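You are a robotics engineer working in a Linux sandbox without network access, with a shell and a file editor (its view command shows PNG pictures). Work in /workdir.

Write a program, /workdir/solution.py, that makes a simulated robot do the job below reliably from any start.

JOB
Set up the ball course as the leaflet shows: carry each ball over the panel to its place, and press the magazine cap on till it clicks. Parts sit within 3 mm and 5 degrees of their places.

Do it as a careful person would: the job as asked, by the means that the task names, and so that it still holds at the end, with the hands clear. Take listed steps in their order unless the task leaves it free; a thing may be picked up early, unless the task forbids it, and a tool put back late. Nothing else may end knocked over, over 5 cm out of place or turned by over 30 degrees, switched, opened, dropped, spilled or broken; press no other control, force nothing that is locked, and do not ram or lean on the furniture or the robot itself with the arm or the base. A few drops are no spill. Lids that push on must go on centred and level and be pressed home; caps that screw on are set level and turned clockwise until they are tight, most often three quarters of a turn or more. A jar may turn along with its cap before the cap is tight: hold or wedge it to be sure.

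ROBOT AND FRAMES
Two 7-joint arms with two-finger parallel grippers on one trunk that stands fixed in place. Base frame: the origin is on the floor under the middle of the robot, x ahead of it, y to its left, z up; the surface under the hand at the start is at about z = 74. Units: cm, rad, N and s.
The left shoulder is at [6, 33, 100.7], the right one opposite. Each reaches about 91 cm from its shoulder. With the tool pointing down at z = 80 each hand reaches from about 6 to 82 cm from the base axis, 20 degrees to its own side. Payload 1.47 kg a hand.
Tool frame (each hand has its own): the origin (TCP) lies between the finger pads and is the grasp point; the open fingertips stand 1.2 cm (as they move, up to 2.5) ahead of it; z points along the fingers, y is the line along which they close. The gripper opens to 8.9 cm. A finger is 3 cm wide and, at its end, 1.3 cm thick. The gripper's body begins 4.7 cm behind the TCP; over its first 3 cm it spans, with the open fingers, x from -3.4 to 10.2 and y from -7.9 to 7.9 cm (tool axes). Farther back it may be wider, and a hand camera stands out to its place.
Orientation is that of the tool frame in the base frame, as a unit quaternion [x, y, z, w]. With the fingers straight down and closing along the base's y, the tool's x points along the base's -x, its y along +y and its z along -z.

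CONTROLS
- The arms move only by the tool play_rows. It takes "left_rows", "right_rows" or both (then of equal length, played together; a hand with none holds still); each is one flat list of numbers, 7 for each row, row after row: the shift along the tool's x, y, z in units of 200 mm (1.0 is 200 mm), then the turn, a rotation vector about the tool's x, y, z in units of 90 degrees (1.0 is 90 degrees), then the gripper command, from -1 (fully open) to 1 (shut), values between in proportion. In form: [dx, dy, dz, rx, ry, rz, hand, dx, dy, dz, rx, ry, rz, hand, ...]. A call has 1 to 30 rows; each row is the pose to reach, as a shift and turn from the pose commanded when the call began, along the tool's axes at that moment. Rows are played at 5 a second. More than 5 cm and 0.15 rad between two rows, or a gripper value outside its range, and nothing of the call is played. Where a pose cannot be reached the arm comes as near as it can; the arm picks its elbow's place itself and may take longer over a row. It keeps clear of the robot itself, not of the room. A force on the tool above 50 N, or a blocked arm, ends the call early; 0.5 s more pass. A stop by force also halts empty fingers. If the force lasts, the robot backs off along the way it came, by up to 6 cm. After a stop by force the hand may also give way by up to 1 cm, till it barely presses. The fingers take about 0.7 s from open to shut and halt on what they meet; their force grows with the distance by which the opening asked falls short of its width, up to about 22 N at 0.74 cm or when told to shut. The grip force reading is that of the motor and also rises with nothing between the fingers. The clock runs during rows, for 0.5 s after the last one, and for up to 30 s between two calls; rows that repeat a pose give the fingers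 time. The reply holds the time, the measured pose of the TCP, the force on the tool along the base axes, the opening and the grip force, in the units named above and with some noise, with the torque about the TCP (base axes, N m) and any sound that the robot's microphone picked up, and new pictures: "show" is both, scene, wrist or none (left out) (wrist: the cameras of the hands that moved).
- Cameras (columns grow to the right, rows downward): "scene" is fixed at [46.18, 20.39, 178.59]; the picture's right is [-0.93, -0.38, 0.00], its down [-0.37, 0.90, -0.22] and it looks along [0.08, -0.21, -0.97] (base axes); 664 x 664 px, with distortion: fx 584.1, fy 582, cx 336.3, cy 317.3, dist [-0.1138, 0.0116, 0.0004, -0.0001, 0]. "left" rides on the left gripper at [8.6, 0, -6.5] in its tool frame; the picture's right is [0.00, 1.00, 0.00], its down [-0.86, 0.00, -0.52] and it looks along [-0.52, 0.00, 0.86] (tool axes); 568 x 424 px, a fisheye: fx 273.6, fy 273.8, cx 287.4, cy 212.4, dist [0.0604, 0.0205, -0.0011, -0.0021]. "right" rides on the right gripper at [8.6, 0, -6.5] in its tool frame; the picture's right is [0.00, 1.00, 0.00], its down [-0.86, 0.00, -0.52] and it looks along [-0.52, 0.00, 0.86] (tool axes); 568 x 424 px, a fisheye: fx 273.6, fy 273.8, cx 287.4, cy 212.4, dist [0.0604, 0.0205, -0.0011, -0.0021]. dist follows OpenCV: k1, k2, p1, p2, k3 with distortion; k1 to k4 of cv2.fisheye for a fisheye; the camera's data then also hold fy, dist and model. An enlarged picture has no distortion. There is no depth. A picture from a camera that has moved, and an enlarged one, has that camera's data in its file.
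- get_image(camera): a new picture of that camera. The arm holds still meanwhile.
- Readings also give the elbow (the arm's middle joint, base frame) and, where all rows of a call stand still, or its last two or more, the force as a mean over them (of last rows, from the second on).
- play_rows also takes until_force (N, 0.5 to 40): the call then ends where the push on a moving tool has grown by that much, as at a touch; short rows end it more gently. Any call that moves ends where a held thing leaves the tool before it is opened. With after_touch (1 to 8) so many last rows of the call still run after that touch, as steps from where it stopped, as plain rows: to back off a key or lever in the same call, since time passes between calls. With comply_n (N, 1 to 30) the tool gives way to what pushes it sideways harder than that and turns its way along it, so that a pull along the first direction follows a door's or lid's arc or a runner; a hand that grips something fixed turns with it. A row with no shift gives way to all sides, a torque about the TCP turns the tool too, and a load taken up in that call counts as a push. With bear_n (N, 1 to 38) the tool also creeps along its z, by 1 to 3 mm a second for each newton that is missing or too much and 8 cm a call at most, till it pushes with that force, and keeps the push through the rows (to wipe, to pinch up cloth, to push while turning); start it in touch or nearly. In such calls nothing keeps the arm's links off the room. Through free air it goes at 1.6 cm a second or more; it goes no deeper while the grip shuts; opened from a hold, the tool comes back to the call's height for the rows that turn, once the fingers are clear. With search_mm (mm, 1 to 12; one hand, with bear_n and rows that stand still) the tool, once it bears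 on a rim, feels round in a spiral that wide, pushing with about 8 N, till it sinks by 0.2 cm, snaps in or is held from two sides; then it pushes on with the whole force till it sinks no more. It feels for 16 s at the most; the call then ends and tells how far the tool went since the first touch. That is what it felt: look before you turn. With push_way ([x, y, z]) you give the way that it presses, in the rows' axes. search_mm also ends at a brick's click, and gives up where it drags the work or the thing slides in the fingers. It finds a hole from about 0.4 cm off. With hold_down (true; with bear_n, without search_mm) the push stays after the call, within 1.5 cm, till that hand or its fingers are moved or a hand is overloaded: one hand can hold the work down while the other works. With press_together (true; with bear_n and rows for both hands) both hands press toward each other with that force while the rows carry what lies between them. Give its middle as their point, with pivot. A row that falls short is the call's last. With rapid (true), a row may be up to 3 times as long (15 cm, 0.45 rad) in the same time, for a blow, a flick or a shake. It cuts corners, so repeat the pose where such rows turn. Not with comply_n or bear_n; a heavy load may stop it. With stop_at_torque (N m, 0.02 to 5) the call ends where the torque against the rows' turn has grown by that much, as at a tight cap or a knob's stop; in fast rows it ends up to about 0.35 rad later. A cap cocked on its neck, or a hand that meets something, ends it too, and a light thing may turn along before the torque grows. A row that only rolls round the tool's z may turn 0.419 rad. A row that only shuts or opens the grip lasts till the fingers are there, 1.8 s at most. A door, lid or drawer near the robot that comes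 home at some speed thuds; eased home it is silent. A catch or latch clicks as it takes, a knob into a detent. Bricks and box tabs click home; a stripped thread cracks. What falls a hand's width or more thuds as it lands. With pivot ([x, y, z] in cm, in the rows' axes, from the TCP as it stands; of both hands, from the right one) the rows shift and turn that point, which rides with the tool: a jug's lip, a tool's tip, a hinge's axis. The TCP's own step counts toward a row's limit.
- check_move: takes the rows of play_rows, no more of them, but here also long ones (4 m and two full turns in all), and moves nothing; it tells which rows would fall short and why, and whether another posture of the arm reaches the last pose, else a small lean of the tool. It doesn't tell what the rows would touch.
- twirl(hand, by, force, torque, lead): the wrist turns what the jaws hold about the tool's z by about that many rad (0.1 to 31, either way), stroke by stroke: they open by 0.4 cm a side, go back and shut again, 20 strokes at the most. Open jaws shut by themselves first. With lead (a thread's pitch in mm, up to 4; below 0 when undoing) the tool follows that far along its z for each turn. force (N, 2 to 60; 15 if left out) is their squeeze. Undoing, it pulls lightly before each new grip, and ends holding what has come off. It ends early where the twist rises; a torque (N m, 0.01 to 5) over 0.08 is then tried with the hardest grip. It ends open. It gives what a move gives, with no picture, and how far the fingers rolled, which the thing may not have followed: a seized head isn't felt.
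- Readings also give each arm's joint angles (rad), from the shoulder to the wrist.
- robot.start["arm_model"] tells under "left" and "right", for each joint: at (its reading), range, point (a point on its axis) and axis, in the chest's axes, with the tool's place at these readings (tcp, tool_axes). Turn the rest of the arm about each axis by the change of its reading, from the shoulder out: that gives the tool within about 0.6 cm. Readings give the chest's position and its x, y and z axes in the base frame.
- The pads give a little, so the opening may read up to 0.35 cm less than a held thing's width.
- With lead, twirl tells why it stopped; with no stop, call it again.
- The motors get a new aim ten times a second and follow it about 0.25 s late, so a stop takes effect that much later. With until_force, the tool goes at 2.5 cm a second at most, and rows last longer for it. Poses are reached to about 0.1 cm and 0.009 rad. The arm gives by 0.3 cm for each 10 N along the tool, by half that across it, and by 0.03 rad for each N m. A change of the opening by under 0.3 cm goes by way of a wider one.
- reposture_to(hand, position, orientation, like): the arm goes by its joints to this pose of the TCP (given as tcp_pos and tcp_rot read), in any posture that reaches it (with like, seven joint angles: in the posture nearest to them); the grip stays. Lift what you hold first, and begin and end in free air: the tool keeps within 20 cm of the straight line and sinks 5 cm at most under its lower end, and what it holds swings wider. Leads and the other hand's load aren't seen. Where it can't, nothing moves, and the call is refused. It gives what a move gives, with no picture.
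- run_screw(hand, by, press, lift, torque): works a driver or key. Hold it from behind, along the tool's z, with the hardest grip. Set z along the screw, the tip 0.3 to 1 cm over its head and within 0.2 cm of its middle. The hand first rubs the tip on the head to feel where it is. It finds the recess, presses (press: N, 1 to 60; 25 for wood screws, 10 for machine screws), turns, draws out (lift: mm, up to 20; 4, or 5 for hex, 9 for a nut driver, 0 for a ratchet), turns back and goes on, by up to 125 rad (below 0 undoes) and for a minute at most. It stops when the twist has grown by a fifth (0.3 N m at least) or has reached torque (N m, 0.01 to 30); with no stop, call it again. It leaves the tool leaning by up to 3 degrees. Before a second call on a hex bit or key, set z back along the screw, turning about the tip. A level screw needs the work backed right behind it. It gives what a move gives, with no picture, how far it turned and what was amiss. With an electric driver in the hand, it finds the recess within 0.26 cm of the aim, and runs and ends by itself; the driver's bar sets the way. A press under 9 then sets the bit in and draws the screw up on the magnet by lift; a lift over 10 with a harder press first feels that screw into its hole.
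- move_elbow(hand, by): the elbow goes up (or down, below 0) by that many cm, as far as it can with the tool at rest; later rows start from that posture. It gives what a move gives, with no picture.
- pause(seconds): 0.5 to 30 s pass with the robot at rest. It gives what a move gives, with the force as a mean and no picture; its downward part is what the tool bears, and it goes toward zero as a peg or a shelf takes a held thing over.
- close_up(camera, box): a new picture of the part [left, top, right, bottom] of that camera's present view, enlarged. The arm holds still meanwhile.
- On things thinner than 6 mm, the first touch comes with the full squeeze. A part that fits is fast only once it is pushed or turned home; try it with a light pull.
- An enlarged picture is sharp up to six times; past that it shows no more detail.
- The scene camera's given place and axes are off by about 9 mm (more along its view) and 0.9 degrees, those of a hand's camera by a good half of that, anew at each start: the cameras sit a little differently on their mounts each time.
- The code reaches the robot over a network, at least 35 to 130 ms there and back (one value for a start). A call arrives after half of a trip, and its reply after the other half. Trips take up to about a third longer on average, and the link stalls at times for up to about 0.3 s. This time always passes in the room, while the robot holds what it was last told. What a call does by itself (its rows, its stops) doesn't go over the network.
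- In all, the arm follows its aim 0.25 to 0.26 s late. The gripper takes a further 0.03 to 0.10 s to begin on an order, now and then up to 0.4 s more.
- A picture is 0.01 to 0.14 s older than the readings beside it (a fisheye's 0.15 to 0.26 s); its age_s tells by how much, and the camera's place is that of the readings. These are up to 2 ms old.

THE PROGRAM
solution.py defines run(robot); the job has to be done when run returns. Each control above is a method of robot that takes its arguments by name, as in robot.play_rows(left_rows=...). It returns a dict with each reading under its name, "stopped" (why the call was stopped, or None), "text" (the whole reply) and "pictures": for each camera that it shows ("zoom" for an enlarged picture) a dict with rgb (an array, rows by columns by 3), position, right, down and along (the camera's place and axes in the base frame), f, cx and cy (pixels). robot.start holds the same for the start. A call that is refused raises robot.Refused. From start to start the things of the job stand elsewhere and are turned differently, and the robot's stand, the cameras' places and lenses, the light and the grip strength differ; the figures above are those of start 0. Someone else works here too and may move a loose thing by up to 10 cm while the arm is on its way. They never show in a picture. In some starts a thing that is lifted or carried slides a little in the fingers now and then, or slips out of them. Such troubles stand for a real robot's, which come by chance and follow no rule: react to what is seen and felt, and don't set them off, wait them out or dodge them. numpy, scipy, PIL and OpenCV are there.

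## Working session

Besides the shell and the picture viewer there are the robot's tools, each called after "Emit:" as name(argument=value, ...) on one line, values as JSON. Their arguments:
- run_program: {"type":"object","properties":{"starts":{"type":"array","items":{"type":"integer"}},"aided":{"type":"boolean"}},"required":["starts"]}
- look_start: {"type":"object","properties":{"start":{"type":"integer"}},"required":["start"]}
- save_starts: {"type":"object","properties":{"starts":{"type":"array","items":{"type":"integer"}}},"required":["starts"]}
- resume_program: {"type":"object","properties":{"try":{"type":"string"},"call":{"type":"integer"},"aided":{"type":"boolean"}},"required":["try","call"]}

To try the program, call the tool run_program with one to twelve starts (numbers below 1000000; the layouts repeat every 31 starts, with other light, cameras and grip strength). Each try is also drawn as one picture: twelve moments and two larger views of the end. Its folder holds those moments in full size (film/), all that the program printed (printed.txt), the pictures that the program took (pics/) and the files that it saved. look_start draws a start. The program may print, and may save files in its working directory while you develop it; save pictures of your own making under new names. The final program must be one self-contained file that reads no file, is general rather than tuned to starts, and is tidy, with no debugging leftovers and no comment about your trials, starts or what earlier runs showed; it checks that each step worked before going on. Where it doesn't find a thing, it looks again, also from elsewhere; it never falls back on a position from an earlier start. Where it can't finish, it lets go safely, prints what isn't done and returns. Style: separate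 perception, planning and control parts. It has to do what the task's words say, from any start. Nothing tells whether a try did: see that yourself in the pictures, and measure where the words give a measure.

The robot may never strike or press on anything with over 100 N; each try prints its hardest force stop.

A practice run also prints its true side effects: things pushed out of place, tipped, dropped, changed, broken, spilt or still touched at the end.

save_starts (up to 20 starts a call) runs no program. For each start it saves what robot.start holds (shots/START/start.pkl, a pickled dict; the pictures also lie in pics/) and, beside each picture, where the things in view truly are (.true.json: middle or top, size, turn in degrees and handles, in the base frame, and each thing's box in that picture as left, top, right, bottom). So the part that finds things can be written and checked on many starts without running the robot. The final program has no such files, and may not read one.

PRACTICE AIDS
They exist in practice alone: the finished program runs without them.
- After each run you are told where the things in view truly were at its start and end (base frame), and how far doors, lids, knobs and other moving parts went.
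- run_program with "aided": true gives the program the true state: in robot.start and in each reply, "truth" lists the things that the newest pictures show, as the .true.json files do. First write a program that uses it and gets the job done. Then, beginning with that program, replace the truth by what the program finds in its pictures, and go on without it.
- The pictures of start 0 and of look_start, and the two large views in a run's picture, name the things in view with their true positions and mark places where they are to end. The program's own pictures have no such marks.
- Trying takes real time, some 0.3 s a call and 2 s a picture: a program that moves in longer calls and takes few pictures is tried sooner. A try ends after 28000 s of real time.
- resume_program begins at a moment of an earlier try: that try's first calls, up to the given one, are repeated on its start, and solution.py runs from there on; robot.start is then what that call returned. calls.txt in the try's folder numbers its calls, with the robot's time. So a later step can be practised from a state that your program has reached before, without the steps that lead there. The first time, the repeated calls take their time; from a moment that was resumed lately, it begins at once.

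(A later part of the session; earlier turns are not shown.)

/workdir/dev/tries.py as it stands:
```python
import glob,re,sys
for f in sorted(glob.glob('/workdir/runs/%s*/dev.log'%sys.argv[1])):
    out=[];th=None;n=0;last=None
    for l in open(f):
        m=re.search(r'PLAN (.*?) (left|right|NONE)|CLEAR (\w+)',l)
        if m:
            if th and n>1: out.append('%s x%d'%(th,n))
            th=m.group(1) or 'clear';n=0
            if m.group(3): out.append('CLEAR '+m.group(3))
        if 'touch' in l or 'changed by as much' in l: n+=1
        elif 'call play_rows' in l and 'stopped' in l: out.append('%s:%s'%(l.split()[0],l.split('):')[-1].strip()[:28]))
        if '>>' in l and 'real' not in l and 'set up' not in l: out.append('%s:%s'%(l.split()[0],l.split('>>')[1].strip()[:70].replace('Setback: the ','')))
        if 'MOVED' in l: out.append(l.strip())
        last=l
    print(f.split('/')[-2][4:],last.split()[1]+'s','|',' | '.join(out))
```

```bash
cd /workdir/dev; python3 tries.py 026 | cut -c1-900; sed -n '/PLAN cap/,/SKIP cap/p' ../runs/026_start167/dev.log | grep -v "ex hurdle\|ex tube\|ball \|ex.*stand\|rack" | awk '!/ex cap .vz/ || c++%2' | cut -c1-165 | head -90
```

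```text
start162 624s | 193:DROP short stand row 12 from [ 52. -16.  86.] | 194:short stand slipped out of the fingers. | 213:LANDED short stand ([56.4, 12.1, 1.5], 77) found None | 213:short stand was not found. | 232:short stand was not found. | 251:SKIP short stand | 264:DROP tall stand row 12 from [47. 23. 98.] | 265:tall stand slipped out of the fingers. | 284:LANDED tall stand ([50.8, 24.1, 75.5], 82) found (array([50.8, 24.1, 7
start163 688s | 193:DROP short stand row 9 from [48. -1. 92.] | 194:short stand slipped out of the fingers. | 213:LANDED short stand ([42.7, -3.9, 75.5], 77) found (array([42.7, -3.8,  | CLEAR short | 241:CRASH | 241:Setback: short stand. | 302:DROP tall stand row 6 from [36.  2. 92.] | 303:tall stand slipped out of the fingers. | 322:LANDED tall stand ([18.6, 1.5, 10.0], 180) found None | 322:tall stand was not found. | 341:tall stand was not found. | 360:SKIP tall stand
start165 847s | 186 393 MOVED [short stand] | 199:DROP short stand row 9 from [44. -9. 84.] | 200:short stand slipped out of the fingers. | 219:LANDED short stand ([44.7, -9.6, 75.5], 77) found (array([44.6, -9.6,  | 260:DROP tall stand row 12 from [60. -2. 92.] | 261:tall stand slipped out of the fingers. | 280:LANDED tall stand ([72.5, -12.3, 75.5], 82) found (array([ 72.6, -12.3 | CLEAR tall | 343:BEYOND place | 345:UNWIND right [ 0.47 -0.   -0.47  1.72  0.02  0.08 -0.02]
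start167 1162s | 33:hurdle plate slipped out of the fingers. | 185:the held thing left the tool | 185:cap slipped out of the fingers. | 275:cap did not go in. | 277:the held thing left the tool | cap x7 | 362:cap did not go in. | 398:SKIP cap | cap x8 | 410:DROP short stand row 8 from [55. 27. 92.] | 411:short stand slipped out of the fingers. | 430:LANDED short stand ([53.8, 22.7, 75.5], 77) found (array([53.8, 22.7,  | CLEAR short | 433:BEYOND place | 435:UNWIND left [-0.25  0.    0.25  1.71  0.    0.09 -0.  ] | short stand x2 | 480:BEYOND pick | 483:UNWIND left [ 0.49  0.   -0.49  1.71 -0.02  0.09  0.02] | 522:DROP tall stand row 8 from [68.  6. 94.] | 523:tall stand slipped out of the fingers. | 542:LANDED tall stand ([74.6, 7.5, 75.5], 82) found (array([74.6,  7.6, 75 | CLEAR tall | 582:tall stand slipped out of the fingers. | 632:UNWIND left [-0.06  0.    0.05  1.72 -0.02  0.08  0.
start169 698s | CLEAR white | 184 287 MOVED [cap] | 225:DROP short stand row 7 from [54. 26. 92.] | 226:short stand slipped out of the fingers. | 245:LANDED short stand ([52.2, 25.9, 75.5], 77) found (array([52.3, 25.9,  | 291:DROP tall stand row 13 from [64. -6. 91.] | 292:tall stand slipped out of the fingers. | 311:LANDED tall stand ([55.2, -14.8, 75.5], 82) found (array([ 55.2, -14.8 | CLEAR tall | 342:CRASH | 342:Setback: tall stand.
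start170 596s | 157 242 MOVED [cap] | 197:DROP short stand row 8 from [46. 16. 84.] | 198:short stand slipped out of the fingers. | 217:LANDED short stand ([16.6, 13.9, 8.0], 180) found (array([50.2, 44. ,  | 232 359 MOVED [short stand] | 241:short stand is no longer where it was. | 260:short stand was not found. | 279:SKIP short stand | 291:DROP tall stand row 10 from [52. 38. 99.] | 292:tall stand slipped out of the fingers. | 311:LANDED tall stand ([52.5, 37.7, 79.4], 0) found (array([52.5, 37.7, 79
start171 581s | 183:DROP short stand row 15 from [55. -7. 92.] | 184:short stand slipped out of the fingers. | 203:LANDED short stand ([57.9, -9.0, 78.5], 77) found (array([57.9, -9. ,  | 247:DROP tall stand row 6 from [53. 31. 97.] | 248:tall stand slipped out of the fingers. | 267:LANDED tall stand ([56.5, 30.6, 75.5], 82) found (array([56.5, 30.7, 7 | 299:UNWIND left [-0.12  0.    0.12  1.71 -0.02  0.09  0.02]
start172 737s | 180:DROP short stand row 8 from [53. 20. 92.] | 181:short stand slipped out of the fingers. | 200:LANDED short stand ([61.5, 19.0, 75.5], 77) found (array([61.5, 19. ,  | CLEAR short | 209:fingers met something on their way to the short stand. | CLEAR short | 255:CRASH | 255:Setback: short stand. | 274:SKIP short stand | 286:DROP tall stand row 10 from [40. 28. 98.] | 287:tall stand slipped out of the fingers. | 306:LANDED tall stand ([31.8, 22.7, 75.5], 82) found (array([31.9, 22.8, 7 | CLEAR tall | 309:BEYOND place | 311:UNWIND left [-0.14  0.    0.14  1.71 -0.    0.09  0.  ] | 314:BEYOND place | 325:the force on the tool passed | 325:tall stand slipped out of the fingers. | CLEAR tall
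172 302 PLAN cap left 1.8 gap 1.80 [ 82.  21.  77. -10.  24.  -0.] [ 60.  12.  92. -20.  24.  -0.]
178 306    ex cap 1v 0.96 0.98 [-1.  -0.7  0. ] [ 0.  0. -0.] at [81.64 21.38 74.  ] TERR [-0.6 -0.2 -0. ] t0
184 318    ex cap 1vz 0.79 0.86 [ 0.1 -0.2 -0.1] [-5. -7. -0.] at [81.63 21.41 77.  ] TERR [-0.8  0.1  0. ] t0
184 318   grip [-1.01  0.    2.79] [ 0.  -0.   0.1] [-0.  7.  0.] open 5.50
185 323    call play_rows thud stopped in row 18 (left hand): the held thing left the tool; the commanded pose is now the
185 323    TRUE slide cap [ 18.4 -72.6 214.9] tilt 180 at [77.4, 17.3, 74.9] open 0.01
185 323 >> Setback: the cap slipped out of the fingers.
204 346    ex cap 9v 0.09 -0.01 [-0.8 -0.7 -0. ] [ 0.  0. -0.] at [60.43 11.48 89.03] TERR [-169.6  -58.2  150.3] t180
204 346    ex cap 9v 0.79 1.00 [-0.3  4.1 -0. ] [-0.  0.  0.] at [77.48 17.4  74.  ] TERR [ 0.8  1.  -0. ] t180
204 346    ex cap 9v 0.81 1.00 [-0.5 -0.6  0.5] [-53.  48.  -0.] at [77.43 17.34 74.05] TERR [0.7 0.9 0.5] t180
204 346 PLAN cap left 2.2 gap 1.69 [ 77.  18.  77. -70.  24.  -0.] [ 60.  12.  92. -20.  24.  -0.]
210 360    ex cap 1v 1.00 0.93 [-0.7 -0.7  0. ] [0. 0. 0.] at [77.41 17.33 74.  ] TERR [ 0.1  0.3 -0. ] t180
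212 366    ex cap 1vz 0.75 0.99 [-0.4 -0.2  0.6] [ 3.  2. -0.] at [77.37 17.31 74.06] TERR [-0.3  0.   0.6] t180
216 372    ex cap 1vz 0.88 0.89 [0.1 0.  0.2] [ 6. 10. -0.] at [77.29 17.28 77.1 ] TERR [ 0.1 -0.3  1. ] t180
216 372   grip [-1.    0.    2.81] [ 0.1  0.  -0.2] [ -0. -10.   0.] open 5.45
219 381   watch right [ 66. -10.  98. 105.  61.  -0.]
221 381    ex cap 2vz 0.89 0.53 [ 0.3  0.  -1.1] [ -1. -19.   0.] at [60.63 11.63 92.75] TERR [0.3 0.4 0.5] t178
221 381   grip [-1.01 -0.    2.93] [-0.2 -0.   1.2] [-0. 19.  0.] open 5.44
222 384    TRUE slide cap [-0.2  0.3  1.9] tilt 179 at [60.5, 11.5, 91.0] open 5.44
222 384   over [-0.4 -0.1 11.6] F [-0.4  1.2  0.1]
223 387    call play_rows None stopped in row 14 (left hand): the force on the tool changed by as much as was asked; the 
225 387    ex cap 2vz 0.89 0.48 [-0.7  0.2  0.7] [20. 38.  0.] at [60.52 11.47 89.9 ] TERR [ 0.5 -0.5  1. ] t180
225 387   grip [-1.05 -0.    2.84] [-0.4  0.  -0.9] [  0. -42.  -0.] open 5.44
225 387   over [ 0.1 -0.8  8.7] F [ 0.6 -0.1  1.5]
228 390    ex cap 2vz 0.86 0.51 [0.3 0.2 0.1] [ 9. -8. -0.] at [60.53 11.51 91.78] TERR [-0.4 -0.1  0.8] t179
228 390   grip [-1.03  0.    2.83] [ 0.2  0.  -0. ] [-0.  5.  0.] open 5.44
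231 395   over [ 0.3 -0.4 12.3] F [-0.6  0.3 -0.5]
232 399    call play_rows None stopped in row 19 (left hand): the force on the tool changed by as much as was asked; the 
232 399    TRUE slide cap [ 3.6 -0.6 -8.8] tilt 180 at [60.6, 11.6, 90.7] open 5.39
234 399    ex cap 2vz 0.92 0.45 [-0.2 -0.1  8.8] [ 3. 32. -0.] at [60.58 11.55 89.9 ] TERR [0.  0.5 1. ] t180
234 399   grip [-0.65 -0.    2.04] [ 3.8 -0.  -8. ] [ -0. -31.   0.] open 5.39
234 399   over [0.8 0.2 8.7] F [0.1 0.1 0.9]
237 402    ex cap 2vz 0.90 0.48 [-0.3 -0.   0.1] [ 3.  7. -0.] at [60.62 11.59 91.73] TERR [ 0.6 -0.2  1.2] t179
237 402   grip [-0.67  0.    2.02] [-0.2  0.  -0.2] [ 0. -8. -0.] open 5.39
241 407   over [ 0.1 -1.  12.1] F [-0.1  0.3  0.2]
242 411    call play_rows None stopped in row 14 (left hand): the force on the tool changed by as much as was asked; the 
244 411    ex cap 2vz 0.80 0.48 [-0.5  0.2  0.6] [12. 60.  0.] at [60.49 11.52 89.93] TERR [0.4 0.1 1.2] t179
244 411   grip [-0.69 -0.    1.94] [-0.2 -0.  -0.8] [ -0. -60.   0.] open 5.39
244 411   over [-0.2 -0.3  8.9] F [-0.5 -0.7  1.9]
247 413    ex cap 2vz 0.82 0.48 [ 0.1  0.  -0.3] [-10.  -5.   0.] at [60.38 11.45 91.77] TERR [0.2 0.4 0.7] t179
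247 413   grip [-0.69 -0.    1.97] [-0.  -0.   0.3] [ 0.  9. -0.] open 5.39
250 418   over [ 1.7 -0.5 11.3] F [ 0.3 -0.8 -0.4]
251 422    call play_rows None stopped in row 15 (left hand): the force on the tool changed by as much as was asked; the 
253 422    ex cap 2vz 0.81 0.48 [-0.6  0.1  1.3] [19. 59. -0.] at [60.64 11.55 89.96] TERR [-0.1 -0.6  1.5] t179
253 422   grip [-0.68  0.    1.83] [ 0.2  0.  -1.4] [  0. -62.  -0.] open 5.39
253 422   over [1.3 0.2 9.3] F [-0.1  0.9  1.5]
256 424    ex cap 2vz 0.80 0.46 [ 0.1  0.  -0.4] [-8. -6.  0.] at [60.62 11.57 91.74] TERR [0.7 0.5 1.4] t179
256 424   grip [-0.69 -0.    1.87] [-0.2 -0.   0.4] [ 0.  9. -0.] open 5.39
257 427   over [ 0.5  1.5 12.6] F [0.5 0.7 0.3]
258 431    call play_rows None stopped in row 14 (left hand): the force on the tool changed by as much as was asked; the 
258 431    TRUE slide cap [ 0.3  0.5 -1.6] tilt 179 at [60.6, 11.7, 90.7] open 5.39
260 431    ex cap 2vz 0.82 0.47 [-0.6  0.2  0.5] [20. 53. -0.] at [60.59 11.71 89.93] TERR [0.3 0.  1.3] t179
260 431   grip [-0.71  0.    1.79] [-0.2  0.  -0.8] [  0. -56.  -0.] open 5.39
260 431   over [0.9 1.7 9. ] F [0.  0.4 1.1]
263 433    ex cap 2vz 0.85 0.48 [ 0.1 -0.3 -0.1] [ -9. -12.   0.] at [60.52 11.67 91.76] TERR [ 0.5 -0.4  0.6] t179
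263 433   grip [-0.7   0.    1.82] [0.1 0.  0.2] [ 0. 15. -0.] open 5.39
264 435   over [-1.5  0.4 12.3] F [0.4 0.6 0.6]
265 439    call play_rows None stopped in row 15 (left hand): the force on the tool changed by as much as was asked; the 
267 439    ex cap 2vz 0.97 0.54 [-0.1 -0.4  0.7] [ 1. 22.  0.] at [60.41 11.55 89.91] TERR [0.2 0.5 1.1] t180
267 439   grip [-0.66 -0.    1.77] [ 0.4 -0.  -0.5] [ -0. -20.   0.] open 5.39
267 439   over [-0.9  0.4  8.8] F [ 0.5 -0.2 -0.4]
270 442    ex cap 2vz 0.94 0.50 [-0.  -0.  -0.2] [-4.  4.  0.] at [60.32 11.56 91.82] TERR [ 0.4 -0.4  1.2] t179
270 442   grip [-0.67 -0.    1.78] [-0.1 -0.   0.1] [-0. -2.  0.] open 5.39
271 444   over [ 0.  -1.2 12. ] F [ 0.  -0.3 -0.6]
272 448    call play_rows None stopped in row 14 (left hand): the force on the tool changed by as much as was asked; the 
274 448    ex cap 2vz 0.83 0.54 [-0.6  0.1  0.9] [11. 45.  0.] at [60.51 11.48 89.93] TERR [ 0.4 -0.2  1.3] t179
274 448   grip [-0.65 -0.    1.72] [ 0.2 -0.  -0.6] [ -0. -11.   0.] open 5.36
274 448   over [ 0.4 -0.7  8.7] F [-0.2 -0.1 -0.3]
275 450 >> Setback: the cap did not go in.
276 454    TRUE slide cap [ 0.9 -0.2 -1.5] tilt 179 at [60.5, 11.4, 92.6] open 5.36
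277 459    call play_rows thud stopped in row 23 (left hand): the held thing left the tool; the commanded pose is now the
277 459    TRUE slide cap [-181.6   13.4  -13.4] tilt 180 at [70.0, 32.9, 74.9] open 0.0
296 483    ex cap 9v 0.08 -0.03 [-1.3  0.3 -0. ] [ 0. -0. -0.] at [60.39 11.57 89.03] TERR [ -96.1 -213.3  150.3] t180
296 483    ex cap 9v 0.79 1.00 [ 1.4  0.6 -0. ] [-0.  0. -0.] at [70.15 33.05 74.  ] TERR [ 1.5  1.5 -0. ] t180
296 483    ex cap 9v 0.82 1.00 [-0.  -0.4 -0.6] [-66.  30.   1.] at [70.15 33.01 73.94] TERR [ 1.7  1.7 -0.6] t180
296 483 PLAN cap left 0.5 gap 1.90 [70. 33. 77. -0. -0. -0.] [ 61.  12.  92. -20.  -0.  -0.]
302 498    ex cap 1v 0.69 0.94 [-1.2 -1.  -0. ] [0. 0. 0.] at [70.03 32.95 74.  ] TERR [ 0.3  0.5 -0. ] t180
308 510    ex cap 1vz 0.89 0.80 [-0.2 -0.1 -0.3] [-12.  -5.   0.] at [69.99 32.84 77.09] TERR [0.  0.4 0.9] t180
308 510   grip [-0.07  0.    2.52] [-0.2  0.   0.3] [-0.  5. -0.] open 5.49
311 519   watch right [ 55. -11.  94.  75.  71.   0.]
313 519    ex cap 2vz 0.97 0.27 [ 0.  -0.2  0. ] [ -8. -16.   0.] at [60.32 11.64 92.74] TERR [-0.  -0.5  0.4] t178
313 519   grip [-0.06 -0.    2.52] [ 0.1 -0.  -0. ] [-0. 18. -0.] open 5.43
314 522   over [ 0.5 -0.3 12.2] F [-0.2  0.4 -0.8]
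315 525    call play_rows None stopped in row 14 (left hand): the force on the tool changed by as much as was asked; the 
317 525    ex cap 2vz 0.94 0.30 [-0.3  0.2  0.1] [-0. 28. -0.] at [60.56 11.5  89.87] TERR [-0.3 -0.   0.7] t180
317 525   grip [-0.09 -0.    2.51] [-0.3  0.  -0.1] [  0. -26.   0.] open 5.43
317 525   over [ 0.4 -0.6  8.4] F [ 0.2 -0.8 -0.2]
320 527    ex cap 2vz 0.94 0.27 [ 0.1 -0.2  0.2] [-7.  1.  0.] at [60.47 11.53 91.85] TERR [-0.1  0.3  0.5] t179
320 527   grip [-0.08  0.    2.5 ] [ 0.1  0.  -0.2] [ 0.  1. -0.] open 5.43
322 531   over [-0.4  0.2 12.2] F [-0.5  0.2  0. ]
```

```bash
cd /workdir; cat build.sh; wc -l src/*.py; cat src/a_head.py src/b_things.py
```

```text
#!/bin/sh
cd /workdir
if [ "$1" = final ]; then cat src/[a-z]_*.py > solution.py; else cat src/[a-z]_*.py dev/rec.py > solution.py; fi
python3 -c "import ast;ast.parse(open('solution.py').read())"
   240 src/a_head.py
   268 src/b_things.py
   297 src/c_views.py
   232 src/d_find.py
    83 src/e_kin.py
   389 src/f_plan.py
   129 src/g_control.py
   535 src/h_job.py
  2173 total
"""Sets up the ball course shown on the leaflet with a two-armed robot.

The file has six parts: geometry, models of the things, perception, planning, control and the job itself.
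Lengths are in cm, forces in N and angles in degrees unless a name says otherwise.
"""
import itertools
from collections import Counter
from contextlib import suppress
from functools import cached_property
from typing import NamedTuple

import cv2
import numpy as np
from scipy.linalg import block_diag
from scipy.spatial.transform import Rotation

# ======================================================================================
# Geometry
# ======================================================================================

X, Y, Z = np.eye(3)
TABLE = 74.0


def unit(v):
    v = np.asarray(v, float)
    return v / np.maximum(np.linalg.norm(v, axis=-1, keepdims=True), 1e-12)


def turn(axis, degrees):
    return Rotation.from_rotvec(np.radians(degrees) * np.asarray(axis, float)).as_matrix()


def rotvec(matrix):
    return Rotation.from_matrix(matrix).as_rotvec()


def from_rotvec(vector):
    return Rotation.from_rotvec(vector).as_matrix()


def angle_between(a, b):
    return float(np.degrees(np.arccos(np.clip(unit(a) @ unit(b), -1, 1))))


def aligning(a, b):
    """The smallest rotation that takes direction a to direction b."""
    axis = np.cross(a, b)
    return turn(unit(axis if np.linalg.norm(axis) > 1e-9 else np.cross(a, [0.6, 0.8, 0.1])), angle_between(a, b))


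def azimuth(v):
    return float(np.degrees(np.arctan2(v[1], v[0])))


def wrap(value, period=360.0):
    return (value + period / 2) % period - period / 2


def ramp(x, low, high):
    return np.clip((x - low) / (high - low), 0, 1)


def grid(x, y, z):
    return np.array(list(itertools.product(x, y, z)), float)


def on_axis(heights):
    return np.outer(heights, Z)


class Pose:
    """A position p and a rotation R. Calling it takes points from its own frame outward."""

    def __init__(self, p=(0, 0, 0), R=np.eye(3)):
        self.p, self.R = np.array(p, float), np.array(R, float)

    def __call__(self, points):
        return np.asarray(points, float) @ self.R.T + self.p

    def __matmul__(self, other):
        return Pose(self(other.p), self.R @ other.R)

    def inverse(self):
        return Pose(-self.p @ self.R, self.R.T)

    def shifted(self, shift):
        return Pose(self.p + shift, self.R)

    def near(self, other, cm, degrees):
        swing = np.degrees(np.linalg.norm(rotvec(self.R.T @ other.R)))
        return np.linalg.norm(self.p - other.p) < cm and swing < degrees

    @property
    def axis(self):
        return self.R[:, 2]


class Solids(NamedTuple):
    """A union of boxes, cylinders and spheres; `curved` marks the axes along which each is round."""
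    centre: np.ndarray
    axes: np.ndarray
    half: np.ndarray
    curved: np.ndarray

    def placed(self, pose):
        return Solids(pose(self.centre), pose.R @ self.axes, self.half, self.curved)

    def _local(self, points):
        return np.matmul(points[None] - self.centre[:, None], self.axes)

    def distance(self, points):
        """Signed distance from each point to the nearest surface."""
        p, curved = self._local(points), self.curved[:, None]
        radial = np.sqrt((p * p * curved).sum(-1)) - self.half[:, :1]
        radial[~self.curved[:, 0]] = -np.inf
        q = np.concatenate([np.where(curved, -np.inf, abs(p) - self.half[:, None]), radial[..., None]], -1)
        return (np.linalg.norm(np.maximum(q, 0), axis=-1) + np.minimum(q.max(-1), 0)).min(0)

    def hides(self, points, eye, grow=-0.04):
        """Tells for each point whether a solid lies between it and the eye."""
        o = self._local(points)
        d = self._local(eye[None]) - o + 1e-9
        half, curved = self.half[:, None] + grow, self.curved[:, None]
        near, far = (-half - o) / d, (half - o) / d
        enter, leave = np.minimum(near, far).max(-1), np.maximum(near, far).min(-1)
        a, b = (d * d * curved).sum(-1) + 1e-12, (o * d * curved).sum(-1)
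        root = np.sqrt(np.maximum(b * b - a * ((o * o * curved).sum(-1) - half[..., 0] ** 2), 0))
        enter, leave = np.maximum(enter, (-b - root) / a), np.minimum(leave, (-b + root) / a)
        return ((enter < leave) & (leave > 0) & (enter < 1)).any(0)

    def bounds(self):
        """The lowest and the highest corner of a box round them all."""
        spans = self.axes * self.half[:, None]
        extent = (abs(spans) * ~self.curved[:, None]).sum(-1) + np.linalg.norm(spans * self.curved[:, None], axis=-1)
        return (self.centre - extent).min(0), (self.centre + extent).max(0)

    def skin(self, spacing):
        """Points spread over the surfaces."""
        points = []
        for centre, axes, half, curved in zip(*self):
            steps = [np.linspace(-1, 1, int(np.ceil(2 * h / spacing)) + 1) for h in half]
            grid = np.stack(np.meshgrid(*steps), -1).reshape(-1, 3)
            grid = grid[abs(grid).max(1) > 0.999]
            if curved.any():
                grid[:, curved] = unit(grid[:, curved]) * abs(grid[:, curved]).max(1, keepdims=True)
            points.append(grid * half @ axes.T + centre)
        return np.vstack(points)


def join(parts):
    """Joins named tuples of arrays field by field."""
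    parts = list(parts)
    return type(parts[0])(*map(np.concatenate, zip(*parts)))


def lowest(pose, body):
    """The height of the lowest point of a list of solids at this pose."""
    return join(body).placed(pose).bounds()[0][2]


def box(x, y, z, curved=(False, False, False)):
    """A box given by its extent (from, to) along each axis."""
    extent = np.array([x, y, z], float)
    return Solids(extent.mean(1)[None], np.eye(3)[None], np.ptp(extent, axis=1)[None] / 2, np.array([curved]))


def cylinder(radius, z, at=(0, 0)):
    return box((at[0] - radius, at[0] + radius), (at[1] - radius, at[1] + radius), z, (True, True, False))


def sphere(radius):
    return box(*[(-radius, radius)] * 3, (True, True, True))


class Outline(NamedTuple):
    """Points on the edges of a thing, with the way the colour changes on leaving it (zero: any way)."""
    point: np.ndarray
    tangent: np.ndarray
    outward: np.ndarray
    change: np.ndarray

    def where(self, keep):
        return Outline(*(field[keep] for field in self))


LEAVING = {None: (0, 0, 0), "white": (-1, -1, -1), "black": (1, 1, 1), "blue": (1, 0, -1), "red": (-2, 1, 1),
           "green": (2, -3, 2), "orange": (-1, 0, 1), "yellow": (-1, -1, 2), "tinted": (0, 1, 2)}


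def outline(point, tangent, outward, colour):
    fields = (point, tangent, outward, unit(LEAVING[colour]))
    return Outline(*(np.broadcast_to(np.asarray(f, float), np.shape(point)) for f in fields))


def spokes(count):
    """Level unit vectors, evenly spread."""
    a = np.linspace(0, 2 * np.pi, count, endpoint=False)
    return np.column_stack([np.cos(a), np.sin(a), 0 * a])


def ring(radius, centre, colour=None, out=1, up=0, count=40):
    """A level circle; one leaves the coloured side by going outward (`out`) and upward (`up`)."""
    radial = spokes(count)
    return outline(centre + radius * radial, np.cross(Z, radial), out * radial + up * Z, colour)


def line(a, b, count, outward=Z, colour=None):
    a, b = np.array(a, float), np.array(b, float)
    return outline(a + np.outer((np.arange(count) + 0.5) / count, b - a), unit(b - a), outward, colour)


def flanks(radius, z, eye, colour=None, count=14):
    """The two sides of a cylinder about the z axis as the eye sees them."""
    toward = unit(eye * [1, 1, 0])
    cos = min(radius / max(np.hypot(*eye[:2]), 1e-6), 1.0)
    sides = [cos * toward + s * np.sqrt(1 - cos * cos) * np.cross(Z, toward) for s in (-1, 1)]
    edges = join(line(radius * n + z[0] * Z, radius * n + z[1] * Z, count, n, colour) for n in sides)
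    return edges.where(np.full(2 * count, cos < 0.8))


def end_silhouette(radius, z, up, eye, colour=None, count=40):
    """The part of a cylinder's end circle (up: 1 the top, -1 the foot) that borders on the background."""
    edges, radial = ring(radius, z * Z, colour, 1, up, count), spokes(count)
    sight = eye - edges.point
    return edges.where(((sight * radial).sum(1) > 0) != (up * sight[:, 2] > 0))


def box_silhouette(solid, eye, colour=None, spacing=0.5):
    """The edges of a box that border on the background."""
    centre, axes, half = solid.centre[0], solid.axes[0], solid.half[0]
    eye, edges = (eye - centre) @ axes, []
    for i, s, t in itertools.product(range(3), (-1, 1), (-1, 1)):
        j, k = (i + 1) % 3, (i + 2) % 3
        if (s * eye[j] > half[j]) != (t * eye[k] > half[k]):
            middle, along = centre + s * half[j] * axes[:, j] + t * half[k] * axes[:, k], half[i] * axes[:, i]
            count = max(3, int(2 * half[i] / spacing))
            edges.append(line(middle - along, middle + along, count, s * axes[:, j] + t * axes[:, k], colour))
    return join(edges)


# ======================================================================================
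# Models of the things and of the gripper
# ======================================================================================

class Thing:
    """A thing as perception and planning know it, with its origin in the middle of its foot and its z axis up.

    `solids` is the room it takes and `cover` the part of that which hides its own edges. `outline(eye)` gives
    those edges. `marks` lists (colour, weight, points) that tell it from its surroundings, and `rests` the ways
    it can lie on a level, of which a search tries the best `trials`. A fit leaves it unturned about the axes
    `round_about`, and seeks its edges within each of `reaches` in turn.
    """
    cover = None
    round_about = []
    rests = [[Pose()]]
    reaches = (0.4, 0.25, 0.15, 0.1)
    trials = 3
    skin_spacing = 0.7

    @cached_property
    def skin(self):
        return self.solids.skin(self.skin_spacing)

    @cached_property
    def middle(self):
        return np.mean(self.solids.bounds(), axis=0)

    @cached_property
    def handle(self):
        """The point that closing fingers take between them."""
        return self.middle

    def __repr__(self):
        return self.name


class Furnishing(Thing):
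    """A large thing that is only to be kept clear of."""
    reaches = (1.0, 0.6, 0.3, 0.15)


def turned(rest, period=360, step=10):
    return [Pose(R=turn(Z, yaw)) @ rest for yaw in range(0, period, step)]


class Panel(Thing):
    """The fixed base of the course: x runs from its blue front strip to the back, y to the magazine's end."""
    name = "panel"
    TOP, SOCKET_DEPTH = 3.0, 2.2
    TUBE_MOUTH = np.array([0, 11.5, TOP + 2.8])
    NEAR_MOUTH = np.array([-4, -11, TOP + 2.6])
    FAR_MOUTH = np.array([4, -11, TOP + 2.6])
    GUIDE_MOUTH = np.array([0, 0, TOP + 4.0])
    BASE = box((-8, 8), (-17.4, 17.4), (0, TOP))
    SLATS = np.arange(-16, 17, 2.0)
    solids = join([BASE, box((-6, 6), (-19.3, 19.3), (0, 0.6)),
                   cylinder(3.08, (TOP, TUBE_MOUTH[2]), TUBE_MOUTH),
                   cylinder(1.37, (TOP, NEAR_MOUTH[2]), NEAR_MOUTH), cylinder(1.37, (TOP, FAR_MOUTH[2]), FAR_MOUTH),
                   box((-7.16, -5.26), (-0.98, 0.98), (TOP, GUIDE_MOUTH[2])),
                   box((5.26, 7.16), (-0.98, 0.98), (TOP, GUIDE_MOUTH[2]))])
    cover = solids

    def outline(self, eye):
        edges = [ring(3.08, self.TUBE_MOUTH, count=60), ring(2.53, self.TUBE_MOUTH, count=60)]
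        edges += [ring(r, mouth, count=30) for mouth in (self.NEAR_MOUTH, self.FAR_MOUTH) for r in (1.37, 0.98)]
        top = self.GUIDE_MOUTH[2]
        for s in (-1, 1):
            edges.append(line((7.16 * s, -0.8, top), (7.16 * s, 0.8, top), 10))
            for t in (-1, 1):
                edges.append(line((7.0 * s, 0.98 * t, top), (5.4 * s, 0.98 * t, top), 6))
                edges.append(line((5.26 * s, 0.6 * t, top), (5.26 * s, 0.9 * t, top), 3))
        for y in self.SLATS:
            away = 1 if y > eye[1] else -1
            border = y + 0.75 * away
            edges.append(line((-7.4, border, self.TOP), (7.8, border, self.TOP), 8, away * Y, "white"))
            edges.append(line((-7.63, y - 0.6, self.TOP), (-7.63, y + 0.6, self.TOP), 3, X, "blue"))
            edges.append(line((7.97, y - 0.6, self.TOP), (7.97, y + 0.6, self.TOP), 2))
        return join(edges)

    def brightness(self, x, y):
        """How light the top is at the given places, against the table."""
        grey = np.ones_like(x)
        on = (abs(x) < 8) & (abs(y) < 17.4)
        grey[on & ((abs(wrap(y, 2.0)) > 0.75) | (abs(y) > 16.75))] = 0.2
        grey[on & (x < -7.63)] = 0.5
        grey[np.hypot(abs(x) - 4, y - self.FAR_MOUTH[1]) < 2.1] = 0.2
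        grey[np.hypot(x, y - self.TUBE_MOUTH[1]) < 3.2] = 1.0
        return grey


class Ball(Thing):
    """Unlike the other things, a ball has its origin at its centre."""
    RADIUS, width = 1.9, 3.8
    solids, round_about = sphere(RADIUS), [0, 1, 2]
    rests = [[Pose(RADIUS * Z)]]

    def __init__(self, colour):
        self.name, self.colour = colour + " ball", colour
        self.marks = [(colour, 1, np.vstack([0 * Z, 1.1 * spokes(8)])), (colour, -1, 3.2 * spokes(12))]

    def outline(self, eye):
        share, facing = self.RADIUS / np.linalg.norm(eye), aligning(Z, eye).T
        colour = None if self.colour == "white" else self.colour
        edges = ring(self.RADIUS * np.sqrt(1 - share ** 2), self.RADIUS * share * Z, colour, count=48)
        return Outline(edges.point @ facing, edges.tangent @ facing, edges.outward @ facing, edges.change)


class Cap(Thing):
    name = "cap"
    RADIUS, HEIGHT, SKIRT, width = 2.75, 1.8, 0.8, 5.5
    solids, round_about = cylinder(RADIUS, (0, HEIGHT)), [2]
    marks = [("blue", 1, np.vstack([0 * Z, 2 * spokes(10)]) + Z), ("blue", -1, 4.2 * spokes(12) + Z)]

    def outline(self, eye):
        return join([end_silhouette(self.RADIUS - 0.05, self.HEIGHT - 0.05, 1, eye, "blue", 60),
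                     end_silhouette(self.RADIUS, 0.05, -1, eye, "blue", 60),
                     flanks(self.RADIUS, (0.3, 1.5), eye, "blue", 4)])


class Tube(Thing):
    name = "tube"
    RADIUS, HEIGHT, BAND, width = 2.34, 12.2, (10.2, 11.0), 4.68
    solids, round_about = cylinder(RADIUS, (0, HEIGHT)), [2]
    marks = [("azure", 1.0, RADIUS * spokes(16) + 10.6 * Z),
             ("azure", -0.5, on_axis([3, 5])),
             ("beige", 0.7, on_axis(np.arange(2, 9))),
             ("beige", -0.5, np.vstack([5.5 * spokes(8) + 3 * Z, 5.5 * spokes(8) + 7 * Z]))]
    rests, trials = [[Pose()], turned(Pose((-HEIGHT / 2, 0, RADIUS), turn(Y, 90)))], 12

    def outline(self, eye):
        return join([ring(self.RADIUS + 0.02, self.BAND[0] * Z, "blue", 0, -1),
                     ring(self.RADIUS + 0.02, self.BAND[1] * Z, "blue", 0, 1),
                     flanks(self.RADIUS, (0.5, 9.8), eye, "tinted"),
                     end_silhouette(self.RADIUS, 0, -1, eye),
                     end_silhouette(self.RADIUS, self.HEIGHT + 0.04, 1, eye)])


class Stand(Thing):
    STEM, CUP, HOLLOW, CUP_HEIGHT, width = 0.79, 2.1, 1.3, 1.2, 4.2
    round_about, trials = [2], 12

    def __init__(self, name, height, cup_colour):
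        self.name, self.height, self.neck, self.cup_colour = name, height, height - self.CUP_HEIGHT, cup_colour
        self.handle = (height - self.CUP_HEIGHT / 2) * Z
        self.solids = self.cover = join([cylinder(self.STEM, (0, self.neck)), cylinder(self.CUP, (self.neck, height))])
        # A hand that comes from above cannot use the room under the cup.
        self.skin = cylinder(self.CUP + 0.2, (0, height)).skin(self.skin_spacing)
        self.marks = [("azure", 1.5, on_axis(np.arange(0.5, self.neck - 0.9))),
                      ("azure", -1, np.vstack([2.2 * spokes(8) + 2 * Z, on_axis([-1.5, height + 1])])),
                      (cup_colour, 0.4, 1.5 * spokes(8) + self.handle)]
        lean = 90 - np.degrees(np.arctan2(self.CUP - self.STEM, self.neck))
        self.rests = [[Pose()], turned(Pose((-height / 2, 0, self.STEM * np.sin(np.radians(lean))), turn(Y, lean)))]

    def outline(self, eye):
        colour = "white" if self.cup_colour == "white" else None
        return join([ring(self.CUP, self.height * Z, count=48),
                     ring(self.HOLLOW, self.height * Z, count=24),
                     end_silhouette(self.CUP, self.neck, -1, eye),
                     flanks(self.CUP, (self.neck + 0.2, self.height - 0.2), eye, colour, 3),
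                     flanks(self.STEM, (0.3, self.neck - 0.2), eye, "blue", int(3 * self.neck)),
                     end_silhouette(self.STEM, 0.03, -1, eye, "blue", 20)])


class Plate(Thing):
    name = "hurdle plate"
    HEIGHT, width = 8.5, 0.6
    UPSIDE_DOWN = Pose(HEIGHT * Z, turn(Y, 180))
    solids = box((-6, 6), (-0.3, 0.3), (0, HEIGHT))
    marks = [("yellow", 1, grid(range(-5, 6, 2), [0], [2, 4, 5.5, 8.2])),
             ("yellow", -1, np.vstack([grid([-8, 8], [0], [4, 8]), grid([-4, 0, 4], [-5, 5], [8])])),
             ("black", 0.5, grid(range(-5, 6), [0], [7.3])),
             ("black", -0.5, grid(range(-5, 6), [0], [1.2]))]
    rests = [turned(Pose(), 180, 6), turned(Pose((0, HEIGHT / 2, 0.3), turn(X, 90)), 360, 6)]

    def outline(self, eye):
        tops = [line((-6, 0.3 * s, self.HEIGHT), (6, 0.3 * s, self.HEIGHT), 24, s * Y - Z, "white")
                for s in (-1, 1) if s * eye[1] > 1]
        return join([box_silhouette(self.solids, eye, "yellow"), *tops])


class PartsRack(Furnishing):
    name = "parts rack"
    BASE = box((-13, 13), (-3, 3), (0, 0.8))
    SOCKETS, SLOT = (-10.0, -3.5), Pose((7, 0, 0.8))
    solids = join([BASE, box((3, 11), (-1.1, 1.1), (0, 2.2)), *(cylinder(1.45, (0, 2.6), (x, 0)) for x in SOCKETS)])
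    cover = solids
    marks = [("grey", 1, grid(range(-12, 13, 3), [-2.2, 2.2], [0.5])),
             ("grey", -1, np.vstack([grid(range(-12, 13, 4), [-4.5, 4.5], [0.5]),
                                     grid([-14.5, 14.5], [-2, 0, 2], [0.5])]))]
    rests = [turned(Pose(), 360, 4)]

    def outline(self, eye):
        return join([box_silhouette(self.BASE, eye, "black", 1.0),
                     *(ring(r, (x, 0, 2.6), count=20) for x in self.SOCKETS for r in (0.95, 1.4))])


class BallRack(Furnishing):
    name = "ball rack"
    BASE = box((-6.8, 6.8), (-10.2, 10.2), (0, 0.5))
    solids = join([BASE, *(cylinder(1.75, (0, 1.1), at) for at in grid((-3.4, 3.4), (-6.8, 0, 6.8), [0]))])
    marks = [("blue", 1, grid([-6, -2, 2, 6], [-9.4, -5, 0, 5, 9.4], [0.5])),
             ("blue", -1, np.vstack([grid([-8, 8], [-9, -3, 3, 9], [0.5]), grid([-5, 0, 5], [-11.5, 11.5], [0.5])]))]
    rests = [turned(Pose(), 180, 4)]

    def outline(self, eye):
        return box_silhouette(self.BASE, eye, "blue", 1.0)


class Binder(Furnishing):
    name = "binder"
    solids, skin_spacing = box((-14.25, 14.25), (-3.9, 3.9), (0, 31.8)), 1.5
    marks = [("blue", 1, grid([-13.5, -7, 0, 7, 13.5], [-3.3, 3.3], [0.5, 4, 10])),
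             ("blue", -0.7, grid([-12, -4, 4, 12], [-5, 5], [0])),
             ("blue", -0.3, grid([-15.5, 15.5], [-2, 2], [0, 4]))]
    rests = [turned(Pose(), 180, 6)]

    def outline(self, eye):
        return box_silhouette(self.solids, eye, "blue", 1.5)


class Leaflet(Furnishing):
    """A card folded like a tent; its origin is the middle of the printed side's lower edge, x pointing to the back."""
    name = "leaflet"
    LEAN, LENGTH = 27.0, 29.7
    FACE = Pose(R=turn(Y, LEAN))
    SHEET = box((0, 0.1), (-21, 21), (0, LENGTH)).placed(FACE)
    solids = join([box((0, 1), (-21, 21), (0, LENGTH)).placed(FACE), box((8, 19.3), (-21, 21), (0, 20))])
    skin_spacing = 1.5
    marks = [("white", 1, FACE(grid([0], range(-20, 21, 4), [1, 4, 8]))),
             ("white", -1, np.vstack([grid([-1.5], range(-20, 21, 5), [0]),
                                      FACE(grid([0], [-22.5, 22.5], [1, 4, 8]))]))]
    rests = [turned(Pose(), 360, 4)]

    def outline(self, eye):
        return box_silhouette(self.SHEET, eye, "white", 1.5)


PANEL, PLATE, TUBE, CAP = Panel(), Plate(), Tube(), Cap()
SHORT_STAND, TALL_STAND = Stand("short stand", 6.8, "grey"), Stand("tall stand", 10.8, "white")
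BLACK, WHITE, RED, ORANGE, GREEN = (Ball(colour) for colour in ("black", "white", "red", "orange", "green"))
PARTS = (PLATE, TUBE, TALL_STAND, SHORT_STAND, CAP, BLACK, WHITE, RED, ORANGE, GREEN)
PARTS_RACK, BALL_RACK, LEAFLET, BINDER = PartsRack(), BallRack(), Leaflet(), Binder()

# The gripper, in the tool frame.

OPEN = 8.9
CAMERA_MOUNT = Pose((8.62, 0, -6.46), [[0, -0.856, -0.517], [1, 0, 0], [0, -0.517, 0.856]])
HAND_BODY = join([box((-3.2, 3.2), (-5.1, 5.1), (-15.5, -4.7)), box((-0.8, 0.8), (-8.7, 8.7), (-9, -4.7)),
                  box((-5.6, -3.2), (-1.8, 1.8), (-12, -8.3)), box((7.4, 11.2), (-1.5, 1.5), (-10.2, -6)),
                  box((3.2, 7.4), (-0.8, 0.8), (-13, -9.5)), cylinder(4.6, (-29, -15.5))])


def tip_reach(opening):
    """How far the fingertips stand ahead of the TCP; the linkage swings them forward as they close."""
    return float(np.sqrt(5.5 ** 2 - (opening / 2 - 0.9) ** 2) - 3.0)


def fingers(opening):
    """The pads, the fingers and their links."""
    tip, gap, parts = tip_reach(opening), opening / 2, []
    for s in (-1, 1):
        parts += [box((-1.55, 1.55), (s * gap, s * (gap + 0.7)), (tip - 4.2, tip)),
                  box((-0.9, 0.9), (s * gap, s * (gap + 1.3)), (tip - 4.2, tip - 0.5)),
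                  box((-1.2, 1.2), (s * gap, s * (gap + 2.6)), (tip - 5.0, tip - 3.7)),
                  box((-1.2, 1.2), (s * gap, s * (gap + 3.3)), (tip - 7.4, tip - 5.0))]
    return join(parts)
```

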